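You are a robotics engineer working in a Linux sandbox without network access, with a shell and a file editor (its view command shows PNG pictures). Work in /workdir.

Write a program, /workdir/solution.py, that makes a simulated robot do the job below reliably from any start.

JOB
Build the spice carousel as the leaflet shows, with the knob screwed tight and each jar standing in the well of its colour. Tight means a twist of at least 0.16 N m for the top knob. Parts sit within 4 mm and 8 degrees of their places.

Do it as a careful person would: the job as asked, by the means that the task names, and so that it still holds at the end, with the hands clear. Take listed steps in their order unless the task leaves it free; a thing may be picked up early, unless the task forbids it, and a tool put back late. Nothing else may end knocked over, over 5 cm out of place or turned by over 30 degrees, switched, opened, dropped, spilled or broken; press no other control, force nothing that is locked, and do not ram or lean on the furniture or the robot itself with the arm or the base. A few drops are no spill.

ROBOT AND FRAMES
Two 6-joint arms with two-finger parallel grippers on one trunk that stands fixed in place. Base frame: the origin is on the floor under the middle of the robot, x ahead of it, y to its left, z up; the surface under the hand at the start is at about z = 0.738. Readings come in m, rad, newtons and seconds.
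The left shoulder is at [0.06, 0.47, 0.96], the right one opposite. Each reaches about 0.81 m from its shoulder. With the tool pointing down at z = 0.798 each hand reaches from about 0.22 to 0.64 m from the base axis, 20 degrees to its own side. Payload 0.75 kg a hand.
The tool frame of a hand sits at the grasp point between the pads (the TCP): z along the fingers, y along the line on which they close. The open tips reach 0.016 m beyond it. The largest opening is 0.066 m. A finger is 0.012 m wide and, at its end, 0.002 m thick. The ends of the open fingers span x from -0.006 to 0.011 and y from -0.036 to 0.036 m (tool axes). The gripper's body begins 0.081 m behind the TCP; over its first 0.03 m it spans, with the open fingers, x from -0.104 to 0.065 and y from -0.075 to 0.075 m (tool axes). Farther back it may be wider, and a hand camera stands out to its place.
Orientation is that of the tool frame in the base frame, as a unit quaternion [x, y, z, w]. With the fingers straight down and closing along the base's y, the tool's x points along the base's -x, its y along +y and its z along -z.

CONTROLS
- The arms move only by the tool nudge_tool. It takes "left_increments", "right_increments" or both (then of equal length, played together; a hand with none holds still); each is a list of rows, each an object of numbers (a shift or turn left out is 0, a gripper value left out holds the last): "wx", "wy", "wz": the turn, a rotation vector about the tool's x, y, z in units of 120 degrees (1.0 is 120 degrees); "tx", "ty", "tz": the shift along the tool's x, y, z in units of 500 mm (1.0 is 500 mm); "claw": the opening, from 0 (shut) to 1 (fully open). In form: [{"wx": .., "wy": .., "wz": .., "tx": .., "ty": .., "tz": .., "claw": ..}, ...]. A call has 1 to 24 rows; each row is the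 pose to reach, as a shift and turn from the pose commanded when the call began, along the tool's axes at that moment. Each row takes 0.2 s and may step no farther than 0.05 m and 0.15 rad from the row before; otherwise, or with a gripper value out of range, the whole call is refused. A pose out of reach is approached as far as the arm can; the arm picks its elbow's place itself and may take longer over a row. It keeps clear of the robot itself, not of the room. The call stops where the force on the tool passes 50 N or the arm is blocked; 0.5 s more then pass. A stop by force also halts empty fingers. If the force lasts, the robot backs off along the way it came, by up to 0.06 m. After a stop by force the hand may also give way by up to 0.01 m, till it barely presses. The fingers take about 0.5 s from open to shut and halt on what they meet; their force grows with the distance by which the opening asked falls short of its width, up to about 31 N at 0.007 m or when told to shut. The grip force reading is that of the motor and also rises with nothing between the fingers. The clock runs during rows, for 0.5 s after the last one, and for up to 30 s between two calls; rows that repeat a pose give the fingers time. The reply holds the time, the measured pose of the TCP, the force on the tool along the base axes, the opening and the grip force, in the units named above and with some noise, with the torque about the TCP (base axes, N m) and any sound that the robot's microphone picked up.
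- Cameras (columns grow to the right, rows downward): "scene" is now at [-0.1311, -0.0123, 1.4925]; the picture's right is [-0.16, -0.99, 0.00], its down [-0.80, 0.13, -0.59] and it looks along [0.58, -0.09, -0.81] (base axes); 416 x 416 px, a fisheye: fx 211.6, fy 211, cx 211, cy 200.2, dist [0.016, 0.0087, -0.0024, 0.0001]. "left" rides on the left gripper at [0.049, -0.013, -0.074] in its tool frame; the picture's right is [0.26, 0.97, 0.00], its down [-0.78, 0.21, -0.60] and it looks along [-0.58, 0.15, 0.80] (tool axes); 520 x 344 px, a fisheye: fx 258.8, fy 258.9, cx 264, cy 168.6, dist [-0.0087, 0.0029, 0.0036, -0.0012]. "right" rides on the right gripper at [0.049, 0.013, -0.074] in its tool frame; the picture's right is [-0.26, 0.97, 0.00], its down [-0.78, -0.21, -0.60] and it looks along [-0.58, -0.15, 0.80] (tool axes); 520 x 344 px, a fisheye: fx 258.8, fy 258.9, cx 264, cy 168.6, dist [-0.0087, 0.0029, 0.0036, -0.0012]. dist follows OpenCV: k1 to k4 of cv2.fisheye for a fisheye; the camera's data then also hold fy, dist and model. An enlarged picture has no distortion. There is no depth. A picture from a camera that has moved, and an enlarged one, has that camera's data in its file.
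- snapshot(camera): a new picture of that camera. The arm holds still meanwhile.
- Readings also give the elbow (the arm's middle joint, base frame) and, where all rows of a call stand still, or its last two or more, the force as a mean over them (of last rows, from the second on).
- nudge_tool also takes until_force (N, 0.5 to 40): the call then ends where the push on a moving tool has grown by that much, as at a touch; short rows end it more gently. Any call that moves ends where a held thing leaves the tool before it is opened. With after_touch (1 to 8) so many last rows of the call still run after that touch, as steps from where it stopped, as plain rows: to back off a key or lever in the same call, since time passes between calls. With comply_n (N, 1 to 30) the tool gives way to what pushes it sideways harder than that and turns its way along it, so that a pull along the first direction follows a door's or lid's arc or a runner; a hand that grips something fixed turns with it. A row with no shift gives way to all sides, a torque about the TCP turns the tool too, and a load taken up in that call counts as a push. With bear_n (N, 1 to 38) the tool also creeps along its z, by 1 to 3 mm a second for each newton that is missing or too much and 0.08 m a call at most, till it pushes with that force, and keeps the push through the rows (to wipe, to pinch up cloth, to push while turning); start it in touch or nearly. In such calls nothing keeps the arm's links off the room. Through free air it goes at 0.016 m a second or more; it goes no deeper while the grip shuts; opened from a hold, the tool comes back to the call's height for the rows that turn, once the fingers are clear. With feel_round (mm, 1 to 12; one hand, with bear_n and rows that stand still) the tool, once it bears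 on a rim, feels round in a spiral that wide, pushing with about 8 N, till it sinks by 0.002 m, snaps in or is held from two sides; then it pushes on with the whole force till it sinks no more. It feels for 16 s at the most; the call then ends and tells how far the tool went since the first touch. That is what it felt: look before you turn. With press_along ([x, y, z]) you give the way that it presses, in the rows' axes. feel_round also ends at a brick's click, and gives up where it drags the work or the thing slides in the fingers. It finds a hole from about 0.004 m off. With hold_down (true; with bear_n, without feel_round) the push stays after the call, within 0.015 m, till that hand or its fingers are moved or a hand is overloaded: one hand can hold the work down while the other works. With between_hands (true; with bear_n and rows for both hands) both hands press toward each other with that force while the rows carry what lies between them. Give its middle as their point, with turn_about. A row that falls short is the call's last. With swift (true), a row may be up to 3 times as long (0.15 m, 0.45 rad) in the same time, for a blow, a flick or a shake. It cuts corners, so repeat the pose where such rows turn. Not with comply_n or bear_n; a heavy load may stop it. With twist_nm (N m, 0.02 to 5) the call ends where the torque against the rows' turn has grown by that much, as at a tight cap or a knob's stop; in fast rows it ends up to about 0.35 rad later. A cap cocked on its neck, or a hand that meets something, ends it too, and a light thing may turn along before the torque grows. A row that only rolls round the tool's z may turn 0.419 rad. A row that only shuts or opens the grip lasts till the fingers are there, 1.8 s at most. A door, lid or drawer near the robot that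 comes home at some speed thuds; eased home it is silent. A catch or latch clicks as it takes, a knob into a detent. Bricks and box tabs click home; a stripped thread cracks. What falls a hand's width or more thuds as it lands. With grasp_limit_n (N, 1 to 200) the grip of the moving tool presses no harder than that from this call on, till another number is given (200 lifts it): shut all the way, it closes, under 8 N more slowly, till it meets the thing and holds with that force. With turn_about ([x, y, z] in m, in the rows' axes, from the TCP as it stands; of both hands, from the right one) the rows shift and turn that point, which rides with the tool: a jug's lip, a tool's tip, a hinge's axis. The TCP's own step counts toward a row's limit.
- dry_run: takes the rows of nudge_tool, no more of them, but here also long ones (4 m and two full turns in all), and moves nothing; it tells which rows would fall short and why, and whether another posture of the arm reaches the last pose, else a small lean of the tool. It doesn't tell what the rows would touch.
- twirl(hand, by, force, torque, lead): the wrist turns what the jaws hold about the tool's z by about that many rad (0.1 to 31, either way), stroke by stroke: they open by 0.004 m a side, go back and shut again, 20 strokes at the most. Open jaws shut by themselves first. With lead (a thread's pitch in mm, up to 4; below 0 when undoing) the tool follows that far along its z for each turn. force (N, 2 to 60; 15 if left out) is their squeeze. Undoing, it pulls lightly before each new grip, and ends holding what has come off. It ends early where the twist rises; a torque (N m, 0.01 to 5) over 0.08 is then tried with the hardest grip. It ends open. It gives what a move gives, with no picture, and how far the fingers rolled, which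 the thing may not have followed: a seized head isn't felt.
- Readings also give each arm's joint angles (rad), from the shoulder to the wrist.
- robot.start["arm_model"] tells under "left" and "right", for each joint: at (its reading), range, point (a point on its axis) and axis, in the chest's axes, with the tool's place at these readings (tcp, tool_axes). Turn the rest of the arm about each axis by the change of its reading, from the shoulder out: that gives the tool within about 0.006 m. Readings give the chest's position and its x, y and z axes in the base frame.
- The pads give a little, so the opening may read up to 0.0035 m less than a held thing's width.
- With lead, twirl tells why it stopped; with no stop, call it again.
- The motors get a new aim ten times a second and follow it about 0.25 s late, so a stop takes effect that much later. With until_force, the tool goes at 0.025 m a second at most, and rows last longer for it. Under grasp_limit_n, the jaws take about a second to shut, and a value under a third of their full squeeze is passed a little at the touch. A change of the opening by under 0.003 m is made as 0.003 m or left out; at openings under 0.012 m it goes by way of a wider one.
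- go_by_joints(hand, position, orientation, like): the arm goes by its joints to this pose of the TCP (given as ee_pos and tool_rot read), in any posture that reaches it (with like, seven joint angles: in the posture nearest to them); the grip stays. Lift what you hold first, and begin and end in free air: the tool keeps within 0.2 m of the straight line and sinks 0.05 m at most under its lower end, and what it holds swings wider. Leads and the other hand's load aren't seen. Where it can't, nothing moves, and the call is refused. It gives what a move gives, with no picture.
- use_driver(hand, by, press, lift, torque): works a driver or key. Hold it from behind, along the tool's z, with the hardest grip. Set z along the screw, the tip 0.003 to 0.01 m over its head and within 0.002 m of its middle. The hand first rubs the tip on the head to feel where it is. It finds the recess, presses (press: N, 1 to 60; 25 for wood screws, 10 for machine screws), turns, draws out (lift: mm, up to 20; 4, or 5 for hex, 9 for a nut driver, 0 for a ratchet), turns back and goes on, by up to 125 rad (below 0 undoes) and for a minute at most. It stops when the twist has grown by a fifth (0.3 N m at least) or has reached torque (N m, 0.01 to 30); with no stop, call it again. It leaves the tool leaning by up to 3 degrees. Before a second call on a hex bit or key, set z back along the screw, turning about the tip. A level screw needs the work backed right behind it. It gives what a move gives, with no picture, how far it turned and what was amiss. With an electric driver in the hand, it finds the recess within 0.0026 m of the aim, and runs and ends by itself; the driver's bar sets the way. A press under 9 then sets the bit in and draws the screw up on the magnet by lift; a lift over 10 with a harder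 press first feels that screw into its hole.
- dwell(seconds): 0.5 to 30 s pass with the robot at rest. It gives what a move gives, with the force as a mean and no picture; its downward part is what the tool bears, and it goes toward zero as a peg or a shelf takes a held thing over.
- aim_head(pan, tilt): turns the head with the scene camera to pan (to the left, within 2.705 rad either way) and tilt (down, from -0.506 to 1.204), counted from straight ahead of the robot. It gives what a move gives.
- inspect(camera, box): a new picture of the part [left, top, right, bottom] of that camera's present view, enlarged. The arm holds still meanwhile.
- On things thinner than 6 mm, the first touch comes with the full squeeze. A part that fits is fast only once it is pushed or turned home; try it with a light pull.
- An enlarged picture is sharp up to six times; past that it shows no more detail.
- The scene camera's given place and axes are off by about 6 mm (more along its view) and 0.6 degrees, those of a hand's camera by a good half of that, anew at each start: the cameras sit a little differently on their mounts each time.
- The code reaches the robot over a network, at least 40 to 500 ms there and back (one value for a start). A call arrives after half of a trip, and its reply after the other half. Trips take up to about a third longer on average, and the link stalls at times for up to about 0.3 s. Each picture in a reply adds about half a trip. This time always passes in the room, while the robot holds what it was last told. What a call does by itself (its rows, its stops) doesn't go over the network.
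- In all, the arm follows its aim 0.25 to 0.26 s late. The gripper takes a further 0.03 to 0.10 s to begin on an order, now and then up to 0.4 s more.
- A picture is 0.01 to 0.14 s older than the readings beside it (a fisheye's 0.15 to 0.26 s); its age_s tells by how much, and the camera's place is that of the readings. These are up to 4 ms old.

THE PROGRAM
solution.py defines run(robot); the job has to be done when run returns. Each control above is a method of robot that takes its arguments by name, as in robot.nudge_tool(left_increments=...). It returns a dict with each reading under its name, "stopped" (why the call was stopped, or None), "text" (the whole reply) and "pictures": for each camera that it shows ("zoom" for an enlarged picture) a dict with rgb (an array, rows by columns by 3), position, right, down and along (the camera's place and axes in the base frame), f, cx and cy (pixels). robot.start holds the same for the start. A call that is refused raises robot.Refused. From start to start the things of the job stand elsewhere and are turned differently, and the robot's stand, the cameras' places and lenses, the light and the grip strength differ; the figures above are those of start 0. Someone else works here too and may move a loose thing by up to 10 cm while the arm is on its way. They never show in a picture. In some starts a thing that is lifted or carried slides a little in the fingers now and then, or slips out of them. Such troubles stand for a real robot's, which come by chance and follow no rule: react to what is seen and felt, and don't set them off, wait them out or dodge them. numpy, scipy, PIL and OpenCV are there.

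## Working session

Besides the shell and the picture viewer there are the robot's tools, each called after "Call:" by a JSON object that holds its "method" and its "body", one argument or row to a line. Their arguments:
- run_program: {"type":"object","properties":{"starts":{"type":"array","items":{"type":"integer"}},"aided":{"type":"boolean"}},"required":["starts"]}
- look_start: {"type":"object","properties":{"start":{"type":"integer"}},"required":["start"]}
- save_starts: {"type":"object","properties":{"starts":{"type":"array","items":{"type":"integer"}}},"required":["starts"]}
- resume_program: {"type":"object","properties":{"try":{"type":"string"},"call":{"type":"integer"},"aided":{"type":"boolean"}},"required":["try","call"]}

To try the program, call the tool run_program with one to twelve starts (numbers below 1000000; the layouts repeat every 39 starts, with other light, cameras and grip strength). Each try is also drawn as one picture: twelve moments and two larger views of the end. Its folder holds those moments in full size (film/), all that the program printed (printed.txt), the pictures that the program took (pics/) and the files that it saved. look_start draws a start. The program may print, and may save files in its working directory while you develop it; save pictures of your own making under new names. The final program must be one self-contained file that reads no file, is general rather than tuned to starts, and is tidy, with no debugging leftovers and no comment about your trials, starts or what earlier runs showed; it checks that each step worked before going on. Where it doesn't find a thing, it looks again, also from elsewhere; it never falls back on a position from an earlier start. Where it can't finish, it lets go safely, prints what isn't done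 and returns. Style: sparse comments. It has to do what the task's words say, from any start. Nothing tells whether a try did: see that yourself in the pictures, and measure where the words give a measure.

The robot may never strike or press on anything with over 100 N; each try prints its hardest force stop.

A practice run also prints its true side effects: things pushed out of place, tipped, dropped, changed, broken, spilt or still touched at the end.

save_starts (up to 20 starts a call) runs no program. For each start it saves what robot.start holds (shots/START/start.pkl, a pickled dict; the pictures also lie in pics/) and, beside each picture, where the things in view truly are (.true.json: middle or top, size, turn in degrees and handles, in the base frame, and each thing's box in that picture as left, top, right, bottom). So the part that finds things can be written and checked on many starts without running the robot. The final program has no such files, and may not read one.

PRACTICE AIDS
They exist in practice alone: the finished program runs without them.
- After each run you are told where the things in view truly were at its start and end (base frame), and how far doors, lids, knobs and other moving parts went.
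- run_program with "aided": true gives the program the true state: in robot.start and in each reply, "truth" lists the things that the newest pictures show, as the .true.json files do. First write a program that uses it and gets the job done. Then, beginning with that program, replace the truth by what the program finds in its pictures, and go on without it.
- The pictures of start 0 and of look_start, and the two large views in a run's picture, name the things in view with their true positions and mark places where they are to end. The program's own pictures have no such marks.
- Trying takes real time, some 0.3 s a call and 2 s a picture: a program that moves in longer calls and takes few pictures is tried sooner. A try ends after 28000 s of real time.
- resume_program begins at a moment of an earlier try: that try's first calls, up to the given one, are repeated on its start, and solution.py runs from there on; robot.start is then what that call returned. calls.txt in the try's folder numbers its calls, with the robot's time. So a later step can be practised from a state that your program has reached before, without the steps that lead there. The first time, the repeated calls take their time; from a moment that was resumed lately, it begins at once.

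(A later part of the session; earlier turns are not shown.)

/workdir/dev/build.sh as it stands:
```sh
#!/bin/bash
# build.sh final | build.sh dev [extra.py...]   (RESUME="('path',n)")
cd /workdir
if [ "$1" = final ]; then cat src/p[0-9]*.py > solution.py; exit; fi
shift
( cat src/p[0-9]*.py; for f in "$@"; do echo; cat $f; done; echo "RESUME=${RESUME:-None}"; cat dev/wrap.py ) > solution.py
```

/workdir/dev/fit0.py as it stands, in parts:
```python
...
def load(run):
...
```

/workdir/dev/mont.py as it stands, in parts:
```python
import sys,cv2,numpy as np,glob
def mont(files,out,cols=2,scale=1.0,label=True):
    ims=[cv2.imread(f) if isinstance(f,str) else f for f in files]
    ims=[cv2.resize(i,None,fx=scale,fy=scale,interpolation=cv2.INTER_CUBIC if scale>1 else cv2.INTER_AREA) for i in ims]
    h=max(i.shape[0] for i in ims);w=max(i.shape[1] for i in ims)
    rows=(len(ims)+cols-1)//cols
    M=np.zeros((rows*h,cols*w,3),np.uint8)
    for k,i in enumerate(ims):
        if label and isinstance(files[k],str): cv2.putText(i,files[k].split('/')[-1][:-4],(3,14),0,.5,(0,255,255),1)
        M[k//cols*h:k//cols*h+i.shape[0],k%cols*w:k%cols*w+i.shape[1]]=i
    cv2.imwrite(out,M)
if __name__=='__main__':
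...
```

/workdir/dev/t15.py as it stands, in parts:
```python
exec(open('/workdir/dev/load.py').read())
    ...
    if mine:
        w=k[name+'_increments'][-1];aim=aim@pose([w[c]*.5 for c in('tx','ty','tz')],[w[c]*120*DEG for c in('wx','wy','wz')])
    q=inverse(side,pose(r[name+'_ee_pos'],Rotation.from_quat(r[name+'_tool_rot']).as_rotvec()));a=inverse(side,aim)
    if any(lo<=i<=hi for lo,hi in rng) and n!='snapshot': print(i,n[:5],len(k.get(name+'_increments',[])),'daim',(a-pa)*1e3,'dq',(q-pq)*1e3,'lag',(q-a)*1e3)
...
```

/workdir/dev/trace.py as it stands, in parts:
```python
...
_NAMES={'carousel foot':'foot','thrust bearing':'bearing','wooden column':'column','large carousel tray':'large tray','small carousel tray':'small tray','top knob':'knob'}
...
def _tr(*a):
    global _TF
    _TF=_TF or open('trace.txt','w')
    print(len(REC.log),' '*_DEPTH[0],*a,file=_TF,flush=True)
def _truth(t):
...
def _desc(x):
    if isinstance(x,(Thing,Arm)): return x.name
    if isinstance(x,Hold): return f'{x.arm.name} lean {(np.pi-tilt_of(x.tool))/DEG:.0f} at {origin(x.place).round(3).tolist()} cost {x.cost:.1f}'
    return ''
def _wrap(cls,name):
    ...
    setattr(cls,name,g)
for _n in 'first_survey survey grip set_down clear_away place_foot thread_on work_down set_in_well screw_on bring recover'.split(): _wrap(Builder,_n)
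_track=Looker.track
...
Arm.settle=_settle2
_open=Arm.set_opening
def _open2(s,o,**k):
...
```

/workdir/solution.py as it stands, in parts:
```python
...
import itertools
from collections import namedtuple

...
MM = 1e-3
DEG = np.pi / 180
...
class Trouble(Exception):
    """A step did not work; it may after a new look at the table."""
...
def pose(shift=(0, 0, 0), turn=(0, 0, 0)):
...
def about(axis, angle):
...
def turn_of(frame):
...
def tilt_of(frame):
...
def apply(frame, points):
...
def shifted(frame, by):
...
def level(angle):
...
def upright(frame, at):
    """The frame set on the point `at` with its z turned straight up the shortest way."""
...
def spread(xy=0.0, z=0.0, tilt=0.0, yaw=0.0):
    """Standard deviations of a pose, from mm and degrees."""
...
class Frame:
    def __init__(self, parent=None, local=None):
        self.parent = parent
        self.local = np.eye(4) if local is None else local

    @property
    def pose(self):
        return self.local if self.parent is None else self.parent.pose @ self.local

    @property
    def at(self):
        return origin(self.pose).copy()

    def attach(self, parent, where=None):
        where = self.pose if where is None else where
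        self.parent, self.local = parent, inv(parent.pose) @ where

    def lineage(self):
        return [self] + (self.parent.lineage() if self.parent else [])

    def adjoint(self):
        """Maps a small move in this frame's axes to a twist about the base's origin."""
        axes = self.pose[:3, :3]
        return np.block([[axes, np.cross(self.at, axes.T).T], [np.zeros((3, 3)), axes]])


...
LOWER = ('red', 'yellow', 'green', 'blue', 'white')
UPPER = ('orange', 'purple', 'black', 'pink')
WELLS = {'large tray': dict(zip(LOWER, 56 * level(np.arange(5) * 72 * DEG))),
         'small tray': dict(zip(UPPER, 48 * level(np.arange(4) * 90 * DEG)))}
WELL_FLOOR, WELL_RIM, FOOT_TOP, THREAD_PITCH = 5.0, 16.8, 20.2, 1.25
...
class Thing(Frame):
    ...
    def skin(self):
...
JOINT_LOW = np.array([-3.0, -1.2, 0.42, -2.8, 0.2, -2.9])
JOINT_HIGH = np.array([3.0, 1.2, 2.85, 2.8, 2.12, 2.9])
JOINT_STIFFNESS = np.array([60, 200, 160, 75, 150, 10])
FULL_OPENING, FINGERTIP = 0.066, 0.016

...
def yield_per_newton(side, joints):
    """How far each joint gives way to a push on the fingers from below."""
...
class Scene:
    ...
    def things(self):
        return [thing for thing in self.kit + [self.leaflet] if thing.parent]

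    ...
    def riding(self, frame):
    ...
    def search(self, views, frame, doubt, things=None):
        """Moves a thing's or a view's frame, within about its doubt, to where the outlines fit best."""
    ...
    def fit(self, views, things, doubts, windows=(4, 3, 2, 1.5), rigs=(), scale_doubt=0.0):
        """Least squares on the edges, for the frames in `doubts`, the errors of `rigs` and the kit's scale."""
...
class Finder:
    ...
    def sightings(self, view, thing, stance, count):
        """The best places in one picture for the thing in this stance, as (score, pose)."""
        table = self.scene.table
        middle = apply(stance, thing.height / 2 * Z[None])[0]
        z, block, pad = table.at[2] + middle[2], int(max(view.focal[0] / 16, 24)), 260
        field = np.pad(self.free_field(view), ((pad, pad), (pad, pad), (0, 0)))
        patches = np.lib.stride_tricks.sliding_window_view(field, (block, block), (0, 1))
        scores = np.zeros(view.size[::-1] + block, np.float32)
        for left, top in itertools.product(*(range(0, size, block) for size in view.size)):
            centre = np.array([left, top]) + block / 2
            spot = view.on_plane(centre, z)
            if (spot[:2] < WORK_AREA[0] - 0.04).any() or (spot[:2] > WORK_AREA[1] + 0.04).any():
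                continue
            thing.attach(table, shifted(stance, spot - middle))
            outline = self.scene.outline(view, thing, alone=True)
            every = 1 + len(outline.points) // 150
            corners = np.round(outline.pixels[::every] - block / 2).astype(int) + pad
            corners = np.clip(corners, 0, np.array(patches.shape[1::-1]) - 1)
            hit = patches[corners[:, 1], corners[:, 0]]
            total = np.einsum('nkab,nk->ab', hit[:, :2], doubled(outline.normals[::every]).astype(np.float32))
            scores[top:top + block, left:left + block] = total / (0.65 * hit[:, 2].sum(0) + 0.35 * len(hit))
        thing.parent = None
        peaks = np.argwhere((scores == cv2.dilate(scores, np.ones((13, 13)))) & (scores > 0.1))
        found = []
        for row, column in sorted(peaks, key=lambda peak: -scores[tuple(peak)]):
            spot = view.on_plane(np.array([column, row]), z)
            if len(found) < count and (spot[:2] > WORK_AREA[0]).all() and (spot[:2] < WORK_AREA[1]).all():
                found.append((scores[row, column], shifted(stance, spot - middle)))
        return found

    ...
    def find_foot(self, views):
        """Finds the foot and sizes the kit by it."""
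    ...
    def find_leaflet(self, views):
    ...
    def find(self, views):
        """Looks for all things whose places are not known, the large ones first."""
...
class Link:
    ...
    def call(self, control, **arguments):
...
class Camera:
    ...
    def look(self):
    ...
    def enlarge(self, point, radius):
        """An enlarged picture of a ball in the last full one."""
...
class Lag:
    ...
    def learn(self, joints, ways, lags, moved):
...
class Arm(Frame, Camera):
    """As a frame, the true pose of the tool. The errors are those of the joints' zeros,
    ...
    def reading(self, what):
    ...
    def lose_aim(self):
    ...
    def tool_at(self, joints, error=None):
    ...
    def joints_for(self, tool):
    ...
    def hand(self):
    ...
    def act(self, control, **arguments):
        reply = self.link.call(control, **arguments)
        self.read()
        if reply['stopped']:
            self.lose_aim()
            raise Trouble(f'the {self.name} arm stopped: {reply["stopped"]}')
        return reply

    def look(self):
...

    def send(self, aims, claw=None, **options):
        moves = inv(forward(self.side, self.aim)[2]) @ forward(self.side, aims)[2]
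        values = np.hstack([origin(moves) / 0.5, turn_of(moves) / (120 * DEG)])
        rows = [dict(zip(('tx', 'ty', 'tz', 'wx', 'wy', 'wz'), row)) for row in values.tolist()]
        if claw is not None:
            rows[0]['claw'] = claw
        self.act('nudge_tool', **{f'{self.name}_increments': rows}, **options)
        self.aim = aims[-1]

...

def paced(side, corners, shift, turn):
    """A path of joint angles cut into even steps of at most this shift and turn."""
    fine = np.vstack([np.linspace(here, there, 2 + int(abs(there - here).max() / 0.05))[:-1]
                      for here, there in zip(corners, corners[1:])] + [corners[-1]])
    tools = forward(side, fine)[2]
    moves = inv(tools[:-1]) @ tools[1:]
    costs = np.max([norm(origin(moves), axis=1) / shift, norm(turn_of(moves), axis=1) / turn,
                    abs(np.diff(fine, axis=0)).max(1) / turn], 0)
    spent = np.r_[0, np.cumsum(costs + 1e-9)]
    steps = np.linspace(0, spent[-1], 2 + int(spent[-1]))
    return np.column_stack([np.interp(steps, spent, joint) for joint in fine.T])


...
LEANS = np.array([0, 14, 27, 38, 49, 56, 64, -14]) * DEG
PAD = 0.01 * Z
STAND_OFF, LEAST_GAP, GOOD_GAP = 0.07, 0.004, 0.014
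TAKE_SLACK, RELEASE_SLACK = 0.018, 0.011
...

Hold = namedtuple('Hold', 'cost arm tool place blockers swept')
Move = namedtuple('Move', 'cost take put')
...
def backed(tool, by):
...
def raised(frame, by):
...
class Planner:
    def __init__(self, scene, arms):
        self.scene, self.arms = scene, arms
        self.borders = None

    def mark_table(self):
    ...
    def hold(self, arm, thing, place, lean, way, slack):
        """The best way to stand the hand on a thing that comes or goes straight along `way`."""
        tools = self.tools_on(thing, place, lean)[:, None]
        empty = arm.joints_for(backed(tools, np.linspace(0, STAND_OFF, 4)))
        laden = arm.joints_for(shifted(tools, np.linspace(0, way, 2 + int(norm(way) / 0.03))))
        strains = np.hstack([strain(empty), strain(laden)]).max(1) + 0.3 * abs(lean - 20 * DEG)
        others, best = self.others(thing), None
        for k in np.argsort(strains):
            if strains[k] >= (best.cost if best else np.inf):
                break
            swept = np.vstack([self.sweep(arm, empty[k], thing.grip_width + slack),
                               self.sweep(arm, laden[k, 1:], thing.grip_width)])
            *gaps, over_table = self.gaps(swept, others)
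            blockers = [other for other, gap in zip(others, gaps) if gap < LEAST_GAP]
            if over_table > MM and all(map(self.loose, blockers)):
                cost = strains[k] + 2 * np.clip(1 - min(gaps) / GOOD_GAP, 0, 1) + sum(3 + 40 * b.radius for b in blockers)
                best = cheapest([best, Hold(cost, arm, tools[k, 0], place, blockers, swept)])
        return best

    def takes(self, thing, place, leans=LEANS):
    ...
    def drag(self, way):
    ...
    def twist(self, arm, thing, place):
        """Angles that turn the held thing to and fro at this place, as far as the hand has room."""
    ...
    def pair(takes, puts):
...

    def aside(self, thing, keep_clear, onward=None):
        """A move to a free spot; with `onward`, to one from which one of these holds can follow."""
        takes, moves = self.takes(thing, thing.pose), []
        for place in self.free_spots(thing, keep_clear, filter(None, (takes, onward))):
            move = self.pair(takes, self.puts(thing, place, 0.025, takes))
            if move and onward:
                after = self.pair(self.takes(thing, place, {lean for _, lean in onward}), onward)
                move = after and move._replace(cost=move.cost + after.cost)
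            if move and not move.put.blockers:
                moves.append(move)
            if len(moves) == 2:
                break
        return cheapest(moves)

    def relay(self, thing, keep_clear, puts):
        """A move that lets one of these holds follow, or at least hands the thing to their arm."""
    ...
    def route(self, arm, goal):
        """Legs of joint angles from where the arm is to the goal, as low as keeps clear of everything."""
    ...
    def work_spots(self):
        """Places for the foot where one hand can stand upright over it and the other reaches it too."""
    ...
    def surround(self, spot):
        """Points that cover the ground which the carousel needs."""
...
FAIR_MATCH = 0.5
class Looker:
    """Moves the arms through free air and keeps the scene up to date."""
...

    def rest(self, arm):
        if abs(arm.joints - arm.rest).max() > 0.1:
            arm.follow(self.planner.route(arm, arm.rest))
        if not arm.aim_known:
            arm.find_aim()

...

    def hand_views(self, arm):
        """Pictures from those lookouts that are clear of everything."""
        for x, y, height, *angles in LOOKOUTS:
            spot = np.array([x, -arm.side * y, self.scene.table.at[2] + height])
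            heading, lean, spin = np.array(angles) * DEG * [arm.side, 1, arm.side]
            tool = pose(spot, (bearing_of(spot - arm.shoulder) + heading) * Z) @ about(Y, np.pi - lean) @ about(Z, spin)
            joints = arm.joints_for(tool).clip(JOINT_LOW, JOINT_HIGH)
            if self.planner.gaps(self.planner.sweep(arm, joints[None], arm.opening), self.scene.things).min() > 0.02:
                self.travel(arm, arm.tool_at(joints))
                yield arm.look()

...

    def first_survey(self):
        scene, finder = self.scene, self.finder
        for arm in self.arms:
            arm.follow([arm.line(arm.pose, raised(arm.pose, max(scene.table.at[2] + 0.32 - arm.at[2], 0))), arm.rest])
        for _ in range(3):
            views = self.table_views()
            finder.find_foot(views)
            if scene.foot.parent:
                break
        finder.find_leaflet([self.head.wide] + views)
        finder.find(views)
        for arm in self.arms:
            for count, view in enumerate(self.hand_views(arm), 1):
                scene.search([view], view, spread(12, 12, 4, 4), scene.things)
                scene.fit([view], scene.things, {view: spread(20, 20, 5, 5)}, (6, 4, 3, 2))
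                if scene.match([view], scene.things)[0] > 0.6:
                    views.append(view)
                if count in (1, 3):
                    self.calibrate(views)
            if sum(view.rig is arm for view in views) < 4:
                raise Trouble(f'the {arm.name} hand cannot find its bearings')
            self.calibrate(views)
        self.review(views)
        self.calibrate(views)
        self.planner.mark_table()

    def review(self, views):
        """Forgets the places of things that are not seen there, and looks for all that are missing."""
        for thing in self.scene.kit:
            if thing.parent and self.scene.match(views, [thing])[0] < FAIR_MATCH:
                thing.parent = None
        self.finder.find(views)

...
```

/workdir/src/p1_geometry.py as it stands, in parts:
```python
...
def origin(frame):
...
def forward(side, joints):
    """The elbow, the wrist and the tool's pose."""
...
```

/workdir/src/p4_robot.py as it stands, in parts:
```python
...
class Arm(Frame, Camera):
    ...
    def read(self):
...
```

```bash
cd /workdir && sed -i "s/q=inverse(side,pose(r\[name+'_ee_pos'\],Rotation.from_quat(r\[name+'_tool_rot'\]).as_rotvec()));a=/q=np.delete(r[name+'_joint angles'],2);a=/" dev/t15.py && python3 dev/t15.py 028_start1 right 284-294 && python3 dev/t15.py 028_start1 left 142-152 && python3 - <<'EOF'
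exec(open('/workdir/dev/load.py').read())
for run in ('028_start1','007_start5','011_start66'):
    st,log=pickle.load(open(f'/workdir/runs/{run}/log.pkl','rb'))
    for name,side in (('left',-1),('right',1)):
        E=np.array([origin(forward(side,np.delete(r[name+'_joint angles'],2))[2])-r[name+'_ee_pos'] for n,k,r in log if n=='nudge_tool' and name+'_increments' in k])*1e3
        print(run,name,E.mean(0),E.std(0),abs(E).max())
EOF
```

```text
284 nudge 9 daim [ 112.3  261.4 -235.7  -82.8  -79.0  384.3] dq [ 109.0  258.0 -221.0  -86.0  -84.0  392.0] lag [  -0.5    4.9   22.1    0.1    2.4    4.0]
285 dwell 0 daim [   0.0    0.0    0.0    0.0    0.0    0.0] dq [   0.0    2.0   -2.0    0.0    0.0    0.0] lag [  -0.5    6.9   20.1    0.1    2.4    4.0]
287 nudge 2 daim [   5.1    6.3   24.7  -21.4  -27.6   22.9] dq [   2.0    5.0    9.0  -16.0  -28.0   14.0] lag [  -3.7    5.6    4.3    5.5    2.0   -4.9]
288 nudge 1 daim [   0.3    6.1    4.8   -2.7   -9.8    2.8] dq [   0.0    7.0    1.0    0.0   -7.0    2.0] lag [  -4.0    6.4    0.6    8.2    4.8   -5.6]
289 nudge 1 daim [   0.6    0.6    0.1   -1.2    5.9    0.7] dq [   4.0    2.0    2.0   -5.0    0.0    7.0] lag [  -0.6    7.9    2.5    4.4   -1.2    0.6]
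290 nudge 2 daim [  -2.5  -31.7    0.2    6.4   -5.9   -7.1] dq [   0.0   -2.0    0.0    2.0   -2.0   -9.0] lag [   1.9   37.6    2.3    0.0    2.7   -1.3]
291 nudge 1 daim [  -1.1   -0.5    0.2   -6.5    5.6    6.8] dq [   0.0    0.0    0.0   -4.0    4.0    6.0] lag [   3.0   38.0    2.1    2.5    1.1   -2.1]
292 nudge 1 daim [  -0.6   -0.1    0.0   -0.0   -5.6   -6.3] dq [  -2.0    0.0    0.0    0.0   -4.0    0.0] lag [   1.5   38.2    2.1    2.5    2.7    4.2]
293 nudge 7 daim [  -0.3   56.9   16.6   -6.2  -41.0   16.3] dq [   2.0   24.0   16.0  -10.0  -31.0   14.0] lag [   3.8    5.3    1.5   -1.2   12.7    1.9]
294 nudge 3 daim [   0.0    0.0   -0.0    0.0    0.0    0.0] dq [  -4.0    7.0    0.0    5.0   -4.0   -6.0] lag [  -0.2   12.3    1.5    3.8    8.7   -4.1]
142 nudge 14 daim [-255.9  -88.6  138.6  593.3  288.5 -1092.8] dq [-258.0  -89.0  139.0  597.0  283.0 -1096.0] lag [  -1.4   40.7   -2.2   -6.6   -3.6   -0.1]
143 dwell 0 daim [   0.0    0.0    0.0    0.0    0.0    0.0] dq [   0.0    0.0    2.0    0.0    2.0   -3.0] lag [  -1.4   40.7   -0.2   -6.6   -1.6   -3.1]
145 nudge 3 daim [  11.0   -7.6   34.7   12.7  -40.8  -27.3] dq [   9.0   -7.0   33.0    8.0  -37.0  -21.0] lag [  -3.4   41.3   -1.9  -11.4    2.3    3.2]
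146 nudge 2 daim [   2.3   33.1    5.8    4.7   -6.4   -9.8] dq [   3.0    1.0    4.0    7.0   -7.0   -7.0] lag [  -2.6    9.2   -3.7   -9.1    1.7    6.0]
147 nudge 1 daim [   0.6    0.0    0.1    1.8    6.7   -1.6] dq [   2.0    0.0    3.0    4.0    0.0   -9.0] lag [  -1.2    9.2   -0.8   -6.8   -5.0   -1.4]
148 nudge 2 daim [  -4.3    0.0  -14.3    0.9    0.7    5.8] dq [   0.0    0.0    2.0   -4.0    2.0    5.0] lag [   3.2    9.1   15.5  -11.8   -3.7   -2.3]
149 nudge 2 daim [  -0.0  -29.6   -0.4    1.8   -6.8   -6.0] dq [  -2.0   -1.0   -5.0    7.0   -4.0   -3.0] lag [   1.2   37.7   10.9   -6.6   -0.9    0.7]
150 nudge 2 daim [   4.3   30.1   13.6    0.4    6.8   -0.3] dq [   2.0    1.0    2.0    0.0    0.0   -5.0] lag [  -1.2    8.6   -0.6   -7.0   -7.7   -4.0]
151 nudge 2 daim [   0.1    0.0  -13.5    0.0    1.0    5.6] dq [   0.0    2.0    1.0    0.0    4.0    7.0] lag [  -1.3   10.6   13.8   -7.0   -4.7   -2.5]
152 nudge 5 daim [   0.0   12.6   30.7    6.9  -26.4  -31.6] dq [   0.0    7.0   21.0    4.0  -21.0  -30.0] lag [  -1.3    5.0    4.2   -9.9    0.7   -0.9]
028_start1 left [-0.04 -0.   -0.05] [0.36 0.25 0.39] 1.0638360053172313
028_start1 right [-0.05 -0.09 -0.11] [0.34 0.3  0.34] 0.8574246530442808
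007_start5 left [0.02 0.01 0.08] [0.2 0.3 0.3] 0.7608579991424946
007_start5 right [ 0.06 -0.06  0.  ] [0.24 0.23 0.34] 0.8168290722538885
011_start66 left [ 0.01 -0.02  0.07] [0.23 0.28 0.31] 0.8662693136479716
011_start66 right [-0.02  0.06  0.08] [0.25 0.25 0.33] 0.6801805756622148
```

```bash
cd /workdir && mkdir -p bak && cp -r src bak/src_a && python3 - <<'EOF'
import re
def sub(f,a,b,n=1):
    s=open(f).read();assert s.count(a)>=1,(f,a);open(f,'w').write(s.replace(a,b) if n==0 else s.replace(a,b,n))
def between(f,a,b,new):
    s=open(f).read();i=s.index(a);j=s.index(b,i) if b else len(s);open(f,'w').write(s[:i]+new+s[j:])
open('dev/ed.py','w').write('''def sub(f,a,b,n=1):
    import glob
    f=glob.glob(f'/workdir/src/p{f}_*')[0] if isinstance(f,int) else f
    s=open(f).read();assert s.count(a)>=1,(f,a);open(f,'w').write(s.replace(a,b) if n==0 else s.replace(a,b,n))
def between(f,a,b,new):
    import glob
    f=glob.glob(f'/workdir/src/p{f}_*')[0] if isinstance(f,int) else f
    s=open(f).read();i=s.index(a);j=s.index(b,i+1) if b else len(s);open(f,'w').write(s[:i]+new+s[j:])
''')
exec(open('dev/ed.py').read())
# robot
sub(1,"FULL_OPENING, FINGERTIP = 0.066, 0.016","FULL_OPENING, PAD = 0.066, 0.01 * Z")
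sub(5,"PAD = 0.01 * Z\n","")
sub(4,"""            raise Trouble(f'the {self.name} arm stopped: {reply["stopped"]}')
        return reply""","""            raise Trouble(f'the {self.name} arm stopped: {reply["stopped"]}')
        self.aim_known &= 'out of reach' not in reply['text']
        return reply""")
between(4,"    def send(self, aims","def paced(",'''    def send(self, aims, claw=None):
        for first in range(0, len(aims), 24):
            part = aims[first:first + 24]
            moves = inv(forward(self.side, self.aim)[2]) @ forward(self.side, part)[2]
            values = np.hstack([origin(moves) / 0.5, turn_of(moves) / (120 * DEG)])
            rows = [dict(zip(('tx', 'ty', 'tz', 'wx', 'wy', 'wz'), row)) for row in values.tolist()]
            if claw is not None:
                rows[0]['claw'] = claw
            self.act('nudge_tool', **{f'{self.name}_increments': rows})
            self.aim = part[-1]

    def follow(self, legs, pace=0.028, touching=False, press=0.0):
        """Goes along legs of joint angles by `pace` metres a row, with the joints' lag made up for."""
        path = self.joints[None]
        for leg in legs:
            path = np.vstack([path, paced(self.side, np.vstack([path[-1], leg]), pace, 0.1)])
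        path = path[1:]
        aims, ways, turned_at = [], self.ways, path[0]
        for here, there in zip(path, path[1:]):
            onward = np.where(abs(there - here) > 4e-4, np.sign(there - here), ways)
            if (onward != ways)[:3].any() and pace < 0.02:
                aims.append(here - self.lag(here, onward))
            ways, turned_at = onward, np.where(onward != ways, here, turned_at)
            aims.append(there - self.lag(there, ways))
        aims = np.vstack([self.aim, aims - press * yield_per_newton(self.side, np.array(aims))])
        self.send(np.vstack([paced(self.side, aims[k:k + 2], 0.045, 0.135)[1:] for k in range(len(aims) - 1)]))
        self.ways, moved = ways, (self.joints - turned_at) * ways > 2e-3
        if touching:
            return
        if self.aim_known:
            self.lag.learn(self.joints, ways, self.joints - self.aim, moved)
        else:
            self.aim = np.where(moved, self.joints - self.lag(self.joints, ways), self.aim)

    def line(self, goal):
        """Joint angles along the straight way to this pose of the tool, as near as the joints allow."""
        move = inv(self.pose) @ goal
        shares = np.linspace(0, 1, 2 + int(norm(origin(move)) / 0.01 + norm(turn_of(move)) / 0.05))[1:, None]
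        return within_stops(self.joints_for(self.pose @ pose(shares * origin(move), shares * turn_of(move))))

    def slide(self, goal, pace=0.008, touching=False):
        self.follow([self.line(goal)], pace, touching)

    def miss(self, goal, point=PAD):
        return (apply(goal, point[None]) - apply(self.pose, point[None]))[0]

    def settle(self, goal, across, along, point=PAD, tries=3):
        """Corrects the pose till this point of the tool is so near its goal, across and along the vertical."""
        for _ in range(tries):
            self.slide(goal)
            miss = self.miss(goal, point)
            if norm(miss[:2]) < across and abs(miss[2]) < along:
                return
        if norm(miss) > 5 * MM:
            raise Trouble(f'the {self.name} hand is held up')

    def relax(self):
        """Stops pushing on whatever the hand touches."""
        self.ways = np.zeros(6)
        self.follow([self.joints], touching=True)

    def set_opening(self, opening):
        self.send(np.tile(self.aim, (3, 1)), float(np.clip(opening / FULL_OPENING, 0, 1)))

    def find_aim(self):
        """Gives the motors a known aim again; the hand has to be in free air."""
        tool = forward(self.side, self.aim)[2]
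        self.act('go_by_joints', hand=self.name, position=origin(tool).tolist(),
                 orientation=Rotation.from_matrix(tool[:3, :3]).as_quat().tolist(),
                 like=np.insert(self.aim, 2, 0).tolist())
        self.aim_known = True


def within_stops(joints):
    return joints.clip(JOINT_LOW - 0.08, JOINT_HIGH + 0.015)


''')
# vision
sub(2,"return [thing for thing in self.kit + [self.leaflet] if thing.parent]","return [thing for thing in self.kit + [self.leaflet] if thing.known]")
sub(1,"""    @property
    def tubes(self):""","""    @property
    def known(self):
        return not isinstance(self.lineage()[-1], Thing)

    @property
    def tubes(self):""")
sub(3,"total / (0.65 * hit[:, 2].sum(0) + 0.35 * len(hit))","total / (0.65 * hit[:, 2].sum(0) + 0.35 * len(hit) + 1e-6)")
# planner
sub(1,"from collections import namedtuple","from collections import Counter, namedtuple")
sub(5,"'cost arm tool place blockers swept'","'cost thing arm lean tool place blockers swept'")
sub(5,"Hold(cost, arm, tools[k, 0]","Hold(cost, thing, arm, lean, tools[k, 0]")
sub(5,"        self.borders = None\n","        self.borders, self.setbacks = None, Counter()\n")
sub(5,"""+ 0.3 * abs(lean - 20 * DEG)
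""","""+ 0.3 * abs(lean - 20 * DEG)
        strains += 0.2 * self.setbacks[thing, arm, lean] ** 2 + 0.05 * self.setbacks[thing, arm] ** 2
""")
sub(5,"""    def aside(self, thing, keep_clear, onward=None):""","""    def aside(self, thing, keep_clear, onward=None, takes=None):""")
sub(5,"takes, moves = self.takes(thing, thing.pose), []","takes, moves = takes or self.takes(thing, thing.pose), []")
# looker
between(6,"    def rest(self, arm):","    def hand_views(",'''    def move(self, arm, joints):
        if not arm.aim_known:
            arm.find_aim()
        arm.follow(self.planner.route(arm, joints))

    def rest(self, arm):
        if abs(arm.joints - arm.rest).max() > 0.1:
            self.move(arm, arm.rest)

    def withdraw(self, arm):
        """Takes the arm to its rest over the top of anything, wherever that may stand."""
        if abs(arm.joints - arm.rest).max() > 0.1:
            arm.follow([arm.line(raised(arm.pose, max(self.scene.table.at[2] + 0.33 - arm.at[2], 0))), arm.rest])

    def travel(self, arm, tool):
        for other in self.arms:
            if other is not arm:
                self.rest(other)
        self.move(arm, within_stops(arm.joints_for(tool)))
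        self.watch()

    def close_up(self, thing):
        return self.head.enlarge(thing.middle, thing.bulk + 0.02)

    def watch(self):
        """Checks that all things on the table are still where they were."""
        scene, wide = self.scene, self.head.look()
        for thing in scene.kit:
            if thing.parent is scene.table:
                match, share = scene.match([wide], scene.riding(thing))
                if share > 0.5 and match < FAIR_MATCH:
                    self.locate([self.close_up(thing)], thing)

    def table_views(self):
        for arm in self.arms:
            self.withdraw(arm)
        self.link.call('aim_head', pan=0.0, tilt=0.9)
        self.head.look()
        spots = itertools.product((0.33, 0.62), (0.42, 0.14, -0.14, -0.42), self.scene.table.at[2:] + 0.03)
        return [self.head.enlarge(np.array(spot), 0.21) for spot in spots]

''')
between(6,"    def first_survey(self):","        finder.find_leaflet(",'''    def first_survey(self):
        scene, finder = self.scene, self.finder
        for thing in scene.things:
            thing.parent = None
        views = self.table_views()
        finder.find_foot(views)
''')
between(6,"    def review(self, views):",None,'''    def survey(self):
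        """Finds all things anew, from the head and, if that is not enough, from the hands."""
        views = self.table_views()
        for thing in self.scene.kit:
            if thing.parent is self.scene.table:
                self.track(views, self.freedom(thing, 3))
        self.review(views)
        lookouts = (view for arm in self.arms if not self.scene.riding(arm) for view in self.hand_views(arm))
        while not all(thing.known for thing in self.scene.kit):
            more = list(itertools.islice(lookouts, 3))
            if not more:
                return
            self.finder.find(more)

    def review(self, views):
        """Forgets the places of things that are not seen there, and looks for all that are missing."""
        for thing in self.scene.riding(self.scene.table):
            match, share = self.scene.match(views, [thing])
            if thing in self.scene.kit and share > 0.4 and match < FAIR_MATCH:
                thing.parent = None
        self.finder.find(views)

    def freedom(self, thing, slip):
        """The doubts of a thing that may have slid by `slip` mm, and of the trays that turn on it."""
        turns = thing.kind in WELLS or tilt_of(thing.pose) > 1
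        trays = {tray: spread(yaw=4) for tray in self.scene.riding(thing) if tray.kind in WELLS and tray is not thing}
        return {thing: spread(slip, yaw=3 * turns), **trays}

    def track(self, views, doubts):
        """Fits things that should be about where they are thought to be; tells whether they were found."""
        scene, tried = self.scene, []
        things, start = scene.riding(next(iter(doubts))), {thing: thing.local for thing in doubts}
        for reach in (0, 1, 3):
            for thing, doubt in doubts.items():
                thing.local = start[thing]
            for thing, doubt in doubts.items() if reach else ():
                scene.search(views, thing, reach * doubt)
            scene.fit(views, things, doubts, (6, 4, 2))
            scene.fit(views, things, doubts, (3, 2, 1.5))
            tried.append((scene.match(views, things)[0], -reach, {thing: thing.local for thing in doubts}))
            if tried[-1][0] > 0.75:
                break
        match, _, best = max(tried)
        for thing in doubts:
            thing.local = (best if match > FAIR_MATCH else start)[thing]
        return match > FAIR_MATCH

    def locate(self, views, thing, slip=3):
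        if not self.track(views, self.freedom(thing, slip)):
            raise Trouble(f'the {thing.name} is no longer where it was')


''')
EOF
cat > src/p7_job.py <<'EOF'
# ---------------------------------------------------------------- handling things

STACK = ('bearing', 'large tray', 'column', 'small tray', 'knob')
HOVER, LIFT = 0.015, 0.025


class Handler(Looker):
    """Picks things up and sets them down."""

    def __init__(self, robot):
        super().__init__(robot)
        self.hold = None

    def support_of(self, thing):
        if thing.colour:
            return self.scene.parts['large tray' if thing.colour in LOWER else 'small tray']
        return self.scene.foot

    def seat_of(self, thing):
        scene, support = self.scene, self.support_of(thing)
        if thing.colour:
            return origin(support.pose @ pose((WELLS[support.kind][thing.colour] + WELL_FLOOR * Z) * scene.mm))
        below = STACK[:STACK.index(thing.kind)]
        return support.at + (FOOT_TOP * scene.mm + sum(scene.parts[kind].height for kind in below)) * Z

    def mouth_of(self, thing):
        """Where a thing first meets its well or the rod."""
        if thing.colour:
            return self.seat_of(thing) + (WELL_RIM - WELL_FLOOR) * self.scene.mm * Z
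        return self.scene.foot.top

    def ground_under(self, thing):
        """What would bear the held thing if the fingers opened, if anything."""
        scene = self.scene
        if thing is scene.foot or apply(thing.pose, thing.skin())[:, 2].min() < scene.table.at[2] + 4 * MM:
            return scene.table
        from_mouth = thing.at - self.mouth_of(thing)
        return self.support_of(thing) if norm(from_mouth[:2]) < 0.02 and from_mouth[2] < -3 * MM else None

    def is_gripped(self, arm, thing):
        return -5 * MM < arm.opening - thing.grip_width < 4 * MM

    def grip(self, hold):
        self.hold, arm, thing = hold, hold.arm, hold.thing
        arm.set_opening(thing.grip_width + TAKE_SLACK)
        self.travel(arm, backed(hold.tool, STAND_OFF))
        for distance, within in ((0.027, 2.5 * MM), (0, 1.2 * MM)):
            self.locate([arm.look()], thing if thing.parent is self.scene.table else self.scene.foot)
            arm.settle(shifted(backed(hold.tool, distance), thing.at - origin(hold.place)), within, within)
        arm.set_opening(0)
        if not self.is_gripped(arm, thing):
            arm.set_opening(thing.grip_width + TAKE_SLACK)
            raise Trouble(f'the fingers missed the {thing.name}')
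        thing.attach(arm)
        thing.local[1, 3] = 0

    def take(self, hold):
        self.grip(hold)
        hold.arm.slide(raised(hold.arm.pose, LIFT))
        self.gauge(hold.arm, hold.thing)

    def gauge(self, arm, thing):
        """Measures how a thing sits in the hand."""
        views = [arm.look()]
        doubts = {thing: spread(1.5, 1.5, 2, 2 * (thing.kind in WELLS))}
        if not (self.is_gripped(arm, thing) and self.track(views, doubts)):
            raise Trouble(f'the {thing.name} does not sit well in the hand')
        return views

    def tool_for(self, thing, spot):
        """The tool's pose that stands the held thing upright on this spot."""
        return upright(thing.pose, spot) @ inv(thing.local)

    def release(self, arm, thing, ground):
        scene = self.scene
        arm.relax()
        arm.set_opening(thing.grip_width + RELEASE_SLACK)
        if ground is scene.table:
            spot = np.r_[thing.at[:2], ground.at[2]]
        elif ground is scene.foot:
            spot = np.r_[thing.at[:2], max(thing.at[2], self.seat_of(thing)[2])]
            ground.attach(scene.table, shifted(ground.pose, (spot - ground.at) * [1, 1, 0]))
        else:
            spot = self.seat_of(thing)
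        thing.attach(ground, upright(thing.pose, spot))
        arm.slide(backed(arm.pose, STAND_OFF), 0.012)

    def set_down(self, hold):
        arm, thing, table = hold.arm, hold.thing, self.scene.table
        self.travel(arm, raised(hold.tool, LIFT))
        self.gauge(arm, thing)
        tool = self.tool_for(thing, origin(hold.place))
        arm.slide(raised(tool, 6 * MM))
        arm.slide(tool, 0.003, touching=True)
        if self.ground_under(thing) is not table:
            raise Trouble(f'the {thing.name} does not come down on the table')
        self.release(arm, thing, table)
        self.locate([arm.look()], thing)

    def clear_away(self, thing, keep_clear, onward=None, depth=0):
        """Moves a thing to a free spot, and first whatever is in the way of that."""
        for _ in range(4 if depth < 3 else 0):
            move = self.planner.relay(thing, keep_clear, onward) if onward else self.planner.aside(thing, keep_clear)
            if not move:
                break
            if not move.take.blockers:
                self.take(move.take)
                return self.set_down(move.put)
            self.clear_away(move.take.blockers[0], np.vstack([keep_clear, move.take.swept]), depth=depth + 1)
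        raise Trouble(f'there is no way to move the {thing.name}')

    def free_hand(self):
        """Gets the working hand out into free air; it keeps only what would fall."""
        arm, thing = self.hold.arm, self.hold.thing
        arm.act('dwell', seconds=1.5)
        if thing.parent is arm and not self.is_gripped(arm, thing):
            thing.parent = None
            arm.set_opening(arm.opening + RELEASE_SLACK)
        if thing.parent is not arm:
            arm.slide(backed(arm.pose, STAND_OFF / 2), touching=True)
        elif self.ground_under(thing):
            self.release(arm, thing, self.ground_under(thing))

    def recover(self):
        """Empties the hands and finds out how things stand."""
        hold, planner = self.hold, self.planner
        if hold:
            planner.setbacks.update([(hold.thing, hold.arm), (hold.thing, hold.arm, hold.lean)])
            self.free_hand()
        self.survey()
        if hold and hold.thing.parent is hold.arm:
            move = planner.aside(hold.thing, planner.surround(self.scene.foot.at), takes={(hold.arm, hold.lean): hold})
            self.set_down(move.put if move else hold)
        self.hold = None


# ---------------------------------------------------------------- the job

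STEPS = ('bearing', 'large tray', *LOWER, 'column', 'small tray', 'knob', *UPPER)
STROKE, HARDEST_PRESS = 0.018, 17.0
KNOB_TORQUE = 0.25


class Builder(Handler):
    def __init__(self, robot):
        super().__init__(robot)
        self.steps = [{**self.scene.parts, **self.scene.jars}[step] for step in STEPS]
        self.work_spot, self.knob_tight = None, False

    def place_foot(self):
        """Slides the foot to where both arms can work on it; it is too heavy to lift."""
        planner, foot = self.planner, self.scene.foot
        for spot in planner.work_spots()[:40]:
            if norm(spot.at - foot.at) < 0.012 or planner.drag(spot.at - foot.at):
                break
        else:
            raise Trouble('there is no place for the foot')
        for blocker in spot.blockers:
            if blocker.distance(spot.ground).min() < 0.01:
                self.clear_away(blocker, spot.ground)
        for _ in range(6):
            hold = norm(spot.at - foot.at) > 0.012 and planner.drag(spot.at - foot.at)
            if not hold:
                break
            if hold.blockers:
                self.clear_away(hold.blockers[0], np.vstack([spot.ground, hold.swept]))
            else:
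                self.drag_foot(hold, spot.at)
        if norm(spot.at - foot.at) > 0.02:
            raise Trouble('the foot does not come to its place')
        self.work_spot = spot.at

    def drag_foot(self, hold, spot):
        arm, foot = hold.arm, hold.thing
        self.grip(hold)
        for _ in range(3):
            if norm((spot - foot.at)[:2]) > 4 * MM:
                arm.slide(shifted(arm.pose, spot - foot.at), 0.006, touching=True)
        self.release(arm, foot, self.scene.table)
        self.locate([arm.look()], foot)

    def insert(self, hold, depth):
        """Lowers the held thing by `depth` into its place, trying aside while it lands on a rim."""
        arm, thing, foot = hold.arm, hold.thing, self.scene.foot
        self.travel(arm, shifted(hold.tool, self.mouth_of(thing) + HOVER * Z - origin(hold.place)))
        for count in range(12):
            if not self.track(self.gauge(arm, thing), self.freedom(foot, 1)):
                self.head.look()
                self.locate([self.close_up(foot)], foot, 1)
            aside = 0.8 * MM * np.sqrt(max(count - 1, 0)) * level(count * 137.5 * DEG)
            tool = self.tool_for(thing, self.mouth_of(thing) + aside)
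            arm.slide(raised(tool, 8 * MM))
            arm.settle(raised(tool, 3.5 * MM), (0.9 if thing.colour else 0.5) * MM, 2 * MM, origin(thing.local), 6)
            arm.slide(raised(tool, -depth), 0.003, touching=True)
            if thing.at[2] < self.mouth_of(thing)[2] - 0.45 * depth:
                return
            arm.slide(raised(tool, HOVER))
        raise Trouble(f'the {thing.name} does not go into its place')

    def work_down(self, arm, thing):
        """Slides the held thing down the rod; where it sticks, presses on it and twists it to and fro."""
        place, seat = upright(thing.pose, thing.at * [1, 1, 0]), self.seat_of(thing)[2]
        press, step, stalls = 0.0, STROKE, 0
        for count in range(1, 70):
            start = thing.at[2]
            end = max(start - step, seat - 2 * MM)
            turns = self.planner.twist(arm, thing, raised(place, max(end - STROKE, seat))) if press else np.zeros(3)
            tools = raised(place, np.linspace(start, end, len(turns))) @ about(Z, turns) @ inv(thing.local)
            arm.follow([arm.joints_for(tools)[1:]], 0.021 if press else 0.006, True, press)
            gain = start - thing.at[2]
            stalls = (stalls + 1) * (gain < MM)
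            if press and count % 6 == 0 or thing.at[2] < seat + MM:
                self.gauge(arm, thing)
            if thing.at[2] < seat + MM or stalls > 4:
                return
            press = np.clip(press + (4 if gain < 0.7 * STROKE else -6), 0, HARDEST_PRESS)
            step = np.clip(gain, 0, STROKE) if press else STROKE

    def screw_down(self, arm, knob):
        for _ in range(4):
            print(arm.act('twirl', hand=arm.name, by=25, force=15, torque=KNOB_TORQUE, lead=THREAD_PITCH * knob.scale)['text'][-400:])
            arm.look()
        arm.lose_aim()
        self.knob_tight = True

    def fasten(self, arm, thing):
        """Takes the held thing the rest of its way, lets go and sees how it sits."""
        if thing.kind == 'knob':
            self.screw_down(arm, thing)
        elif not thing.colour:
            self.work_down(arm, thing)
        self.release(arm, thing, self.support_of(thing))
        views = [arm.look(), self.head.look() and self.close_up(self.scene.foot)]
        doubts = self.freedom(self.scene.foot, 3)
        doubts[thing] = doubts.get(thing, 0) + (spread(1.5, 2, 2) if thing.colour else spread(z=2))
        if not self.track(views, doubts) or self.scene.match(views, [thing])[0] < FAIR_MATCH:
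            raise Trouble(f'the {thing.name} is not seen in its place')

    def is_done(self, thing):
        if not thing.known or thing.parent is not self.support_of(thing):
            return False
        if thing.kind == 'knob':
            return self.knob_tight
        off = thing.at - self.seat_of(thing)
        return norm(off[:2]) < 3.5 * MM and off[2] < 2 * MM and tilt_of(thing.pose) < 6 * DEG

    def bring(self, thing):
        """Makes one move toward getting this thing to its place."""
        scene, planner = self.scene, self.planner
        seat, keep_clear = self.seat_of(thing), planner.surround(scene.foot.at)
        rise = self.mouth_of(thing)[2] + HOVER - seat[2]
        puts = planner.puts(thing, pose(seat), rise, itertools.product(self.arms, [0] if thing.kind == 'knob' else LEANS))
        if not puts:
            raise Trouble(f'the place of the {thing.name} is out of reach')
        if thing.parent is scene.foot:
            move = planner.pair(puts, puts)
        else:
            move = planner.pair(planner.takes(thing, thing.pose, {lean for _, lean in puts}), puts)
        if not move:
            self.clear_away(thing, keep_clear, puts)
        elif move.take.blockers or move.put.blockers:
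            blocker = (move.take.blockers + move.put.blockers)[0]
            self.clear_away(blocker, np.vstack([keep_clear, move.take.swept, move.put.swept]))
        elif thing.parent is scene.foot:
            self.grip(move.put._replace(tool=shifted(move.put.tool, thing.at - seat), place=thing.pose))
            self.fasten(move.put.arm, thing)
        else:
            self.take(move.take)
            self.insert(move.put, {'jar': 13, 'knob': 4}.get(thing.kind, 8) * MM)
            self.fasten(move.put.arm, thing)

    def open_steps(self):
        return [thing for thing in self.steps if not self.is_done(thing)]

    def work(self):
        """Does the next thing that is due; tells whether the carousel is finished."""
        foot = self.scene.foot
        if self.planner.borders is None:
            self.first_survey()
        elif not self.open_steps():
            for arm in self.arms:
                self.rest(arm)
            self.survey()
            return not self.open_steps()
        elif not (foot.known and self.open_steps()[0].known):
            raise Trouble('a part that is due cannot be seen')
        elif self.work_spot is None or norm(foot.at - self.work_spot) > 0.03 and len(self.scene.riding(foot)) == 1:
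            self.place_foot()
        else:
            self.bring(self.open_steps()[0])
        return False

    def build(self):
        troubles, upset = Counter(), False
        for _ in range(120):
            try:
                if upset and self.planner.borders is not None:
                    self.recover()
                upset = False
                if self.work():
                    return
            except Trouble as trouble:
                print(f'Looking again, since {trouble}.')
                upset = True
                troubles[len(self.open_steps())] += 1
                if max(troubles.values()) > 7:
                    return


def run(robot):
    builder = Builder(robot)
    builder.build()
    left = ', '.join(thing.name for thing in builder.open_steps())
    print(f'Not done: {left}.' if left else 'The carousel is built.')
EOF
python3 - <<'EOF'
exec(open('/workdir/dev/ed.py').read())
f='/workdir/dev/trace.py'
sub(f,"return f'{x.arm.name} lean {(np.pi-tilt_of(x.tool))/DEG:.0f} at","return f'{x.thing.name} {x.arm.name} lean {x.lean/DEG:.0f} at")
between(f,"for _n in 'first_survey","_open=Arm.set_opening",'''for _n in 'first_survey survey grip set_down clear_away place_foot insert work_down screw_down bring recover'.split(): _wrap(Builder,_n)
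_track=Looker.track
def _track2(s,views,doubts,*a,**k):
    b={f:f.pose for f in doubts};r=_track(s,views,doubts,*a,**k);m=s.scene.match(views,s.scene.riding(next(iter(doubts))))
    _tr('track','+'.join(sorted({v.rig.name[0] for v in views})),'ok' if r else 'LOST','m %.2f sh %.1f'%m,*[f"; {getattr(f,'name','-')} {((f.at-origin(b[f]))*1e3).round(1)} yaw {turn_of(f.pose@inv(b[f]))[2]/DEG:.1f} tilt {tilt_of(f.pose)/DEG:.1f} h {(f.at[2]-s.scene.table.at[2])*1e3:.1f} "+_truth(f) for f in doubts])
    if HOOK: HOOK(s,views,doubts)
    return r
Looker.track=_track2
_follow=Arm.follow
def _follow2(s,legs,pace=0.028,touching=False,press=0.0):
    _follow(s,legs,pace,touching,press)
    if touching and s.ways.any(): _tr('slide',(s.miss(s.tool_at(np.atleast_2d(legs[-1])[-1]),PAD)*1e3).round(1),'F',s.reading('wrist_force'),press or '',*[f'h {(t.at[2]-B.scene.table.at[2])*1e3:.1f} '+_truth(t) for t in B.scene.riding(s)[:1]])
Arm.follow=_follow2
_settle=Arm.settle
def _settle2(s,goal,across,along,point=PAD,*a,**k):
    n=len(REC.log);r=_settle(s,goal,across,along,point,*a,**k);_tr('settle',len(REC.log)-n,(s.miss(goal,point)*1e3).round(1));return r
Arm.settle=_settle2
''')
sub(f,"""if _NAMES.get(k)==t.name: return f"| truth d {((t.middle-v['centre'])*1e3).round(1)} tilt {v['tilt']}\"""","""if _NAMES.get(k)==getattr(t,'name','-'): return f"|T {((t.middle-v['centre'])*1e3).round(1)} {v['tilt']}\"""")
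sub(f,"    print(len(REC.log),' '*_DEPTH[0],*a,file=_TF,flush=True)","    print(len(REC.log),' '*_DEPTH[0]+' '.join(' '.join(map(str,a)).split()).replace('[ ','[').replace(' ]',']'),file=_TF,flush=True)")
EOF
cat > dev/stop1.py <<'EOF'
# stop at the first trouble after the survey
def _norecover(s): raise RuntimeError('trouble')
Builder.recover=_norecover
EOF
dev/build.sh dev dev/trace.py dev/stop1.py && python3 -m pyflakes solution.py 2>&1 | head
```

```text
python3.13: No module named pyflakes
```

Call:
{"method": "run_program", "body": {
  "starts": [1,0],
  "aided": true
}}

```text
start 1: the program ran to its end; ended at 831 s after 594 calls; force stops 0; side effects: ginger jar is still touched; picture: runs/029_start1/film.png
truly, at the start (base frame, m): carousel foot middle [0.429, 0.017, 0.846], turned -89.0 degrees; thrust bearing middle [0.356, -0.128, 0.749], turned -5.0 degrees; wooden column middle [0.454, -0.15, 0.774], turned 131.0 degrees; paprika jar middle [0.427, 0.228, 0.776], turned 166.0 degrees; turmeric jar middle [0.301, -0.367, 0.776], turned 144.0 degrees; oregano jar middle [0.332, 0.442, 0.776], turned -11.0 degrees; cumin jar middle [0.269, -0.161, 0.776], turned 26.0 degrees; ginger jar middle [0.566, -0.121, 0.776], turned 147.0 degrees; large carousel tray middle [0.601, 0.416, 0.76], turned -118.0 degrees; cayenne jar middle [0.315, 0.009, 0.776], turned -104.0 degrees; sumac jar middle [0.538, 0.126, 0.776], turned -13.0 degrees; cloves jar middle [0.564, 0.231, 0.776], turned 66.0 degrees; nutmeg jar middle [0.322, 0.373, 0.776], turned -107.0 degrees; small carousel tray middle [0.463, -0.267, 0.781], turned 83.0 degrees; top knob middle [0.347, 0.21, 0.754], turned -124.0 degrees; leaflet middle [0.746, -0.028,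 0.877], turned -91.0 degrees
truly, at the end (base frame, m): carousel foot middle [0.332, 0.006, 0.846], turned -94.0 degrees; wooden column middle [0.454, -0.15, 0.774], turned 131.0 degrees; paprika jar middle [0.288, -0.023, 0.809], turned -176.0 degrees; turmeric jar middle [0.345, -0.044, 0.809], turned 164.0 degrees; oregano jar middle [0.384, 0.002, 0.809], turned 28.0 degrees; cumin jar middle [0.352, 0.054, 0.809], turned 14.0 degrees; ginger jar middle [0.291, 0.044, 0.83], turned 67.0 degrees; large carousel tray middle [0.332, 0.006, 0.788], turned -58.0 degrees; cayenne jar middle [0.382, 0.135, 0.776], turned -93.0 degrees; sumac jar middle [0.538, 0.126, 0.776], turned -13.0 degrees; cloves jar middle [0.564, 0.231, 0.776], turned 66.0 degrees; nutmeg jar middle [0.322, 0.373, 0.776], turned -107.0 degrees; small carousel tray middle [0.463, -0.267, 0.781], turned 83.0 degrees; top knob middle [0.347, 0.21, 0.754], turned -124.0 degrees
Looking again, since the right hand is held up.
[('build', 1653), ('_norecover', 1728)] RuntimeError('trouble')
calls 594 cpu 53

start 0: the program ran to its end; ended at 758 s after 456 calls; force stops 0; side effects: none; picture: runs/029_start0/film.png
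truly, at the start (base frame, m): carousel foot middle [0.467, -0.098, 0.85], turned -1.0 degrees; thrust bearing middle [0.664, -0.144, 0.743], turned -122.0 degrees; wooden column middle [0.458, -0.339, 0.77], turned 70.0 degrees; paprika jar middle [0.287, 0.285, 0.773], turned -64.0 degrees; turmeric jar middle [0.366, -0.416, 0.773], turned -15.0 degrees; oregano jar middle [0.454, 0.275, 0.773], turned 34.0 degrees; cumin jar middle [0.438, -0.263, 0.773], turned 155.0 degrees; ginger jar middle [0.325, -0.12, 0.773], turned 64.0 degrees; large carousel tray middle [0.471, 0.108, 0.756], turned -84.0 degrees; cayenne jar middle [0.518, -0.293, 0.773], turned -88.0 degrees; sumac jar middle [0.59, -0.031, 0.773], turned 81.0 degrees; cloves jar middle [0.299, -0.026, 0.773], turned 138.0 degrees; nutmeg jar middle [0.308, 0.138, 0.773], turned -50.0 degrees; small carousel tray middle [0.536, -0.483, 0.778], turned 25.0 degrees; top knob middle [0.318, -0.233, 0.749], turned 163.0 degrees
truly, at the end (base frame, m): carousel foot middle [0.344, -0.05, 0.85], turned -14.0 degrees; wooden column middle [0.458, -0.339, 0.77], turned 70.0 degrees; paprika jar middle [0.326, 0.229, 0.76], turned -146.0 degrees; turmeric jar middle [0.366, -0.416, 0.773], turned -15.0 degrees; oregano jar middle [0.454, 0.275, 0.773], turned 34.0 degrees; cumin jar middle [0.438, -0.263, 0.773], turned 155.0 degrees; ginger jar middle [0.625, -0.257, 0.773], turned 34.0 degrees; large carousel tray middle [0.344, -0.051, 0.786], turned -107.0 degrees; cayenne jar middle [0.518, -0.293, 0.773], turned -88.0 degrees; sumac jar middle [0.59, -0.031, 0.773], turned 81.0 degrees; cloves jar middle [0.647, 0.138, 0.773], turned 168.0 degrees; nutmeg jar middle [0.308, 0.138, 0.773], turned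 -50.0 degrees; small carousel tray middle [0.536, -0.483, 0.778], turned 25.0 degrees; top knob middle [0.318, -0.233, 0.749], turned 163.0 degrees
Looking again, since the left arm stopped: stopped in row 5 (left hand): the held thing left the tool; the commanded pose is now the measured one.
[('build', 1653), ('_norecover', 1728)] RuntimeError('trouble')
calls 456 cpu 42
```

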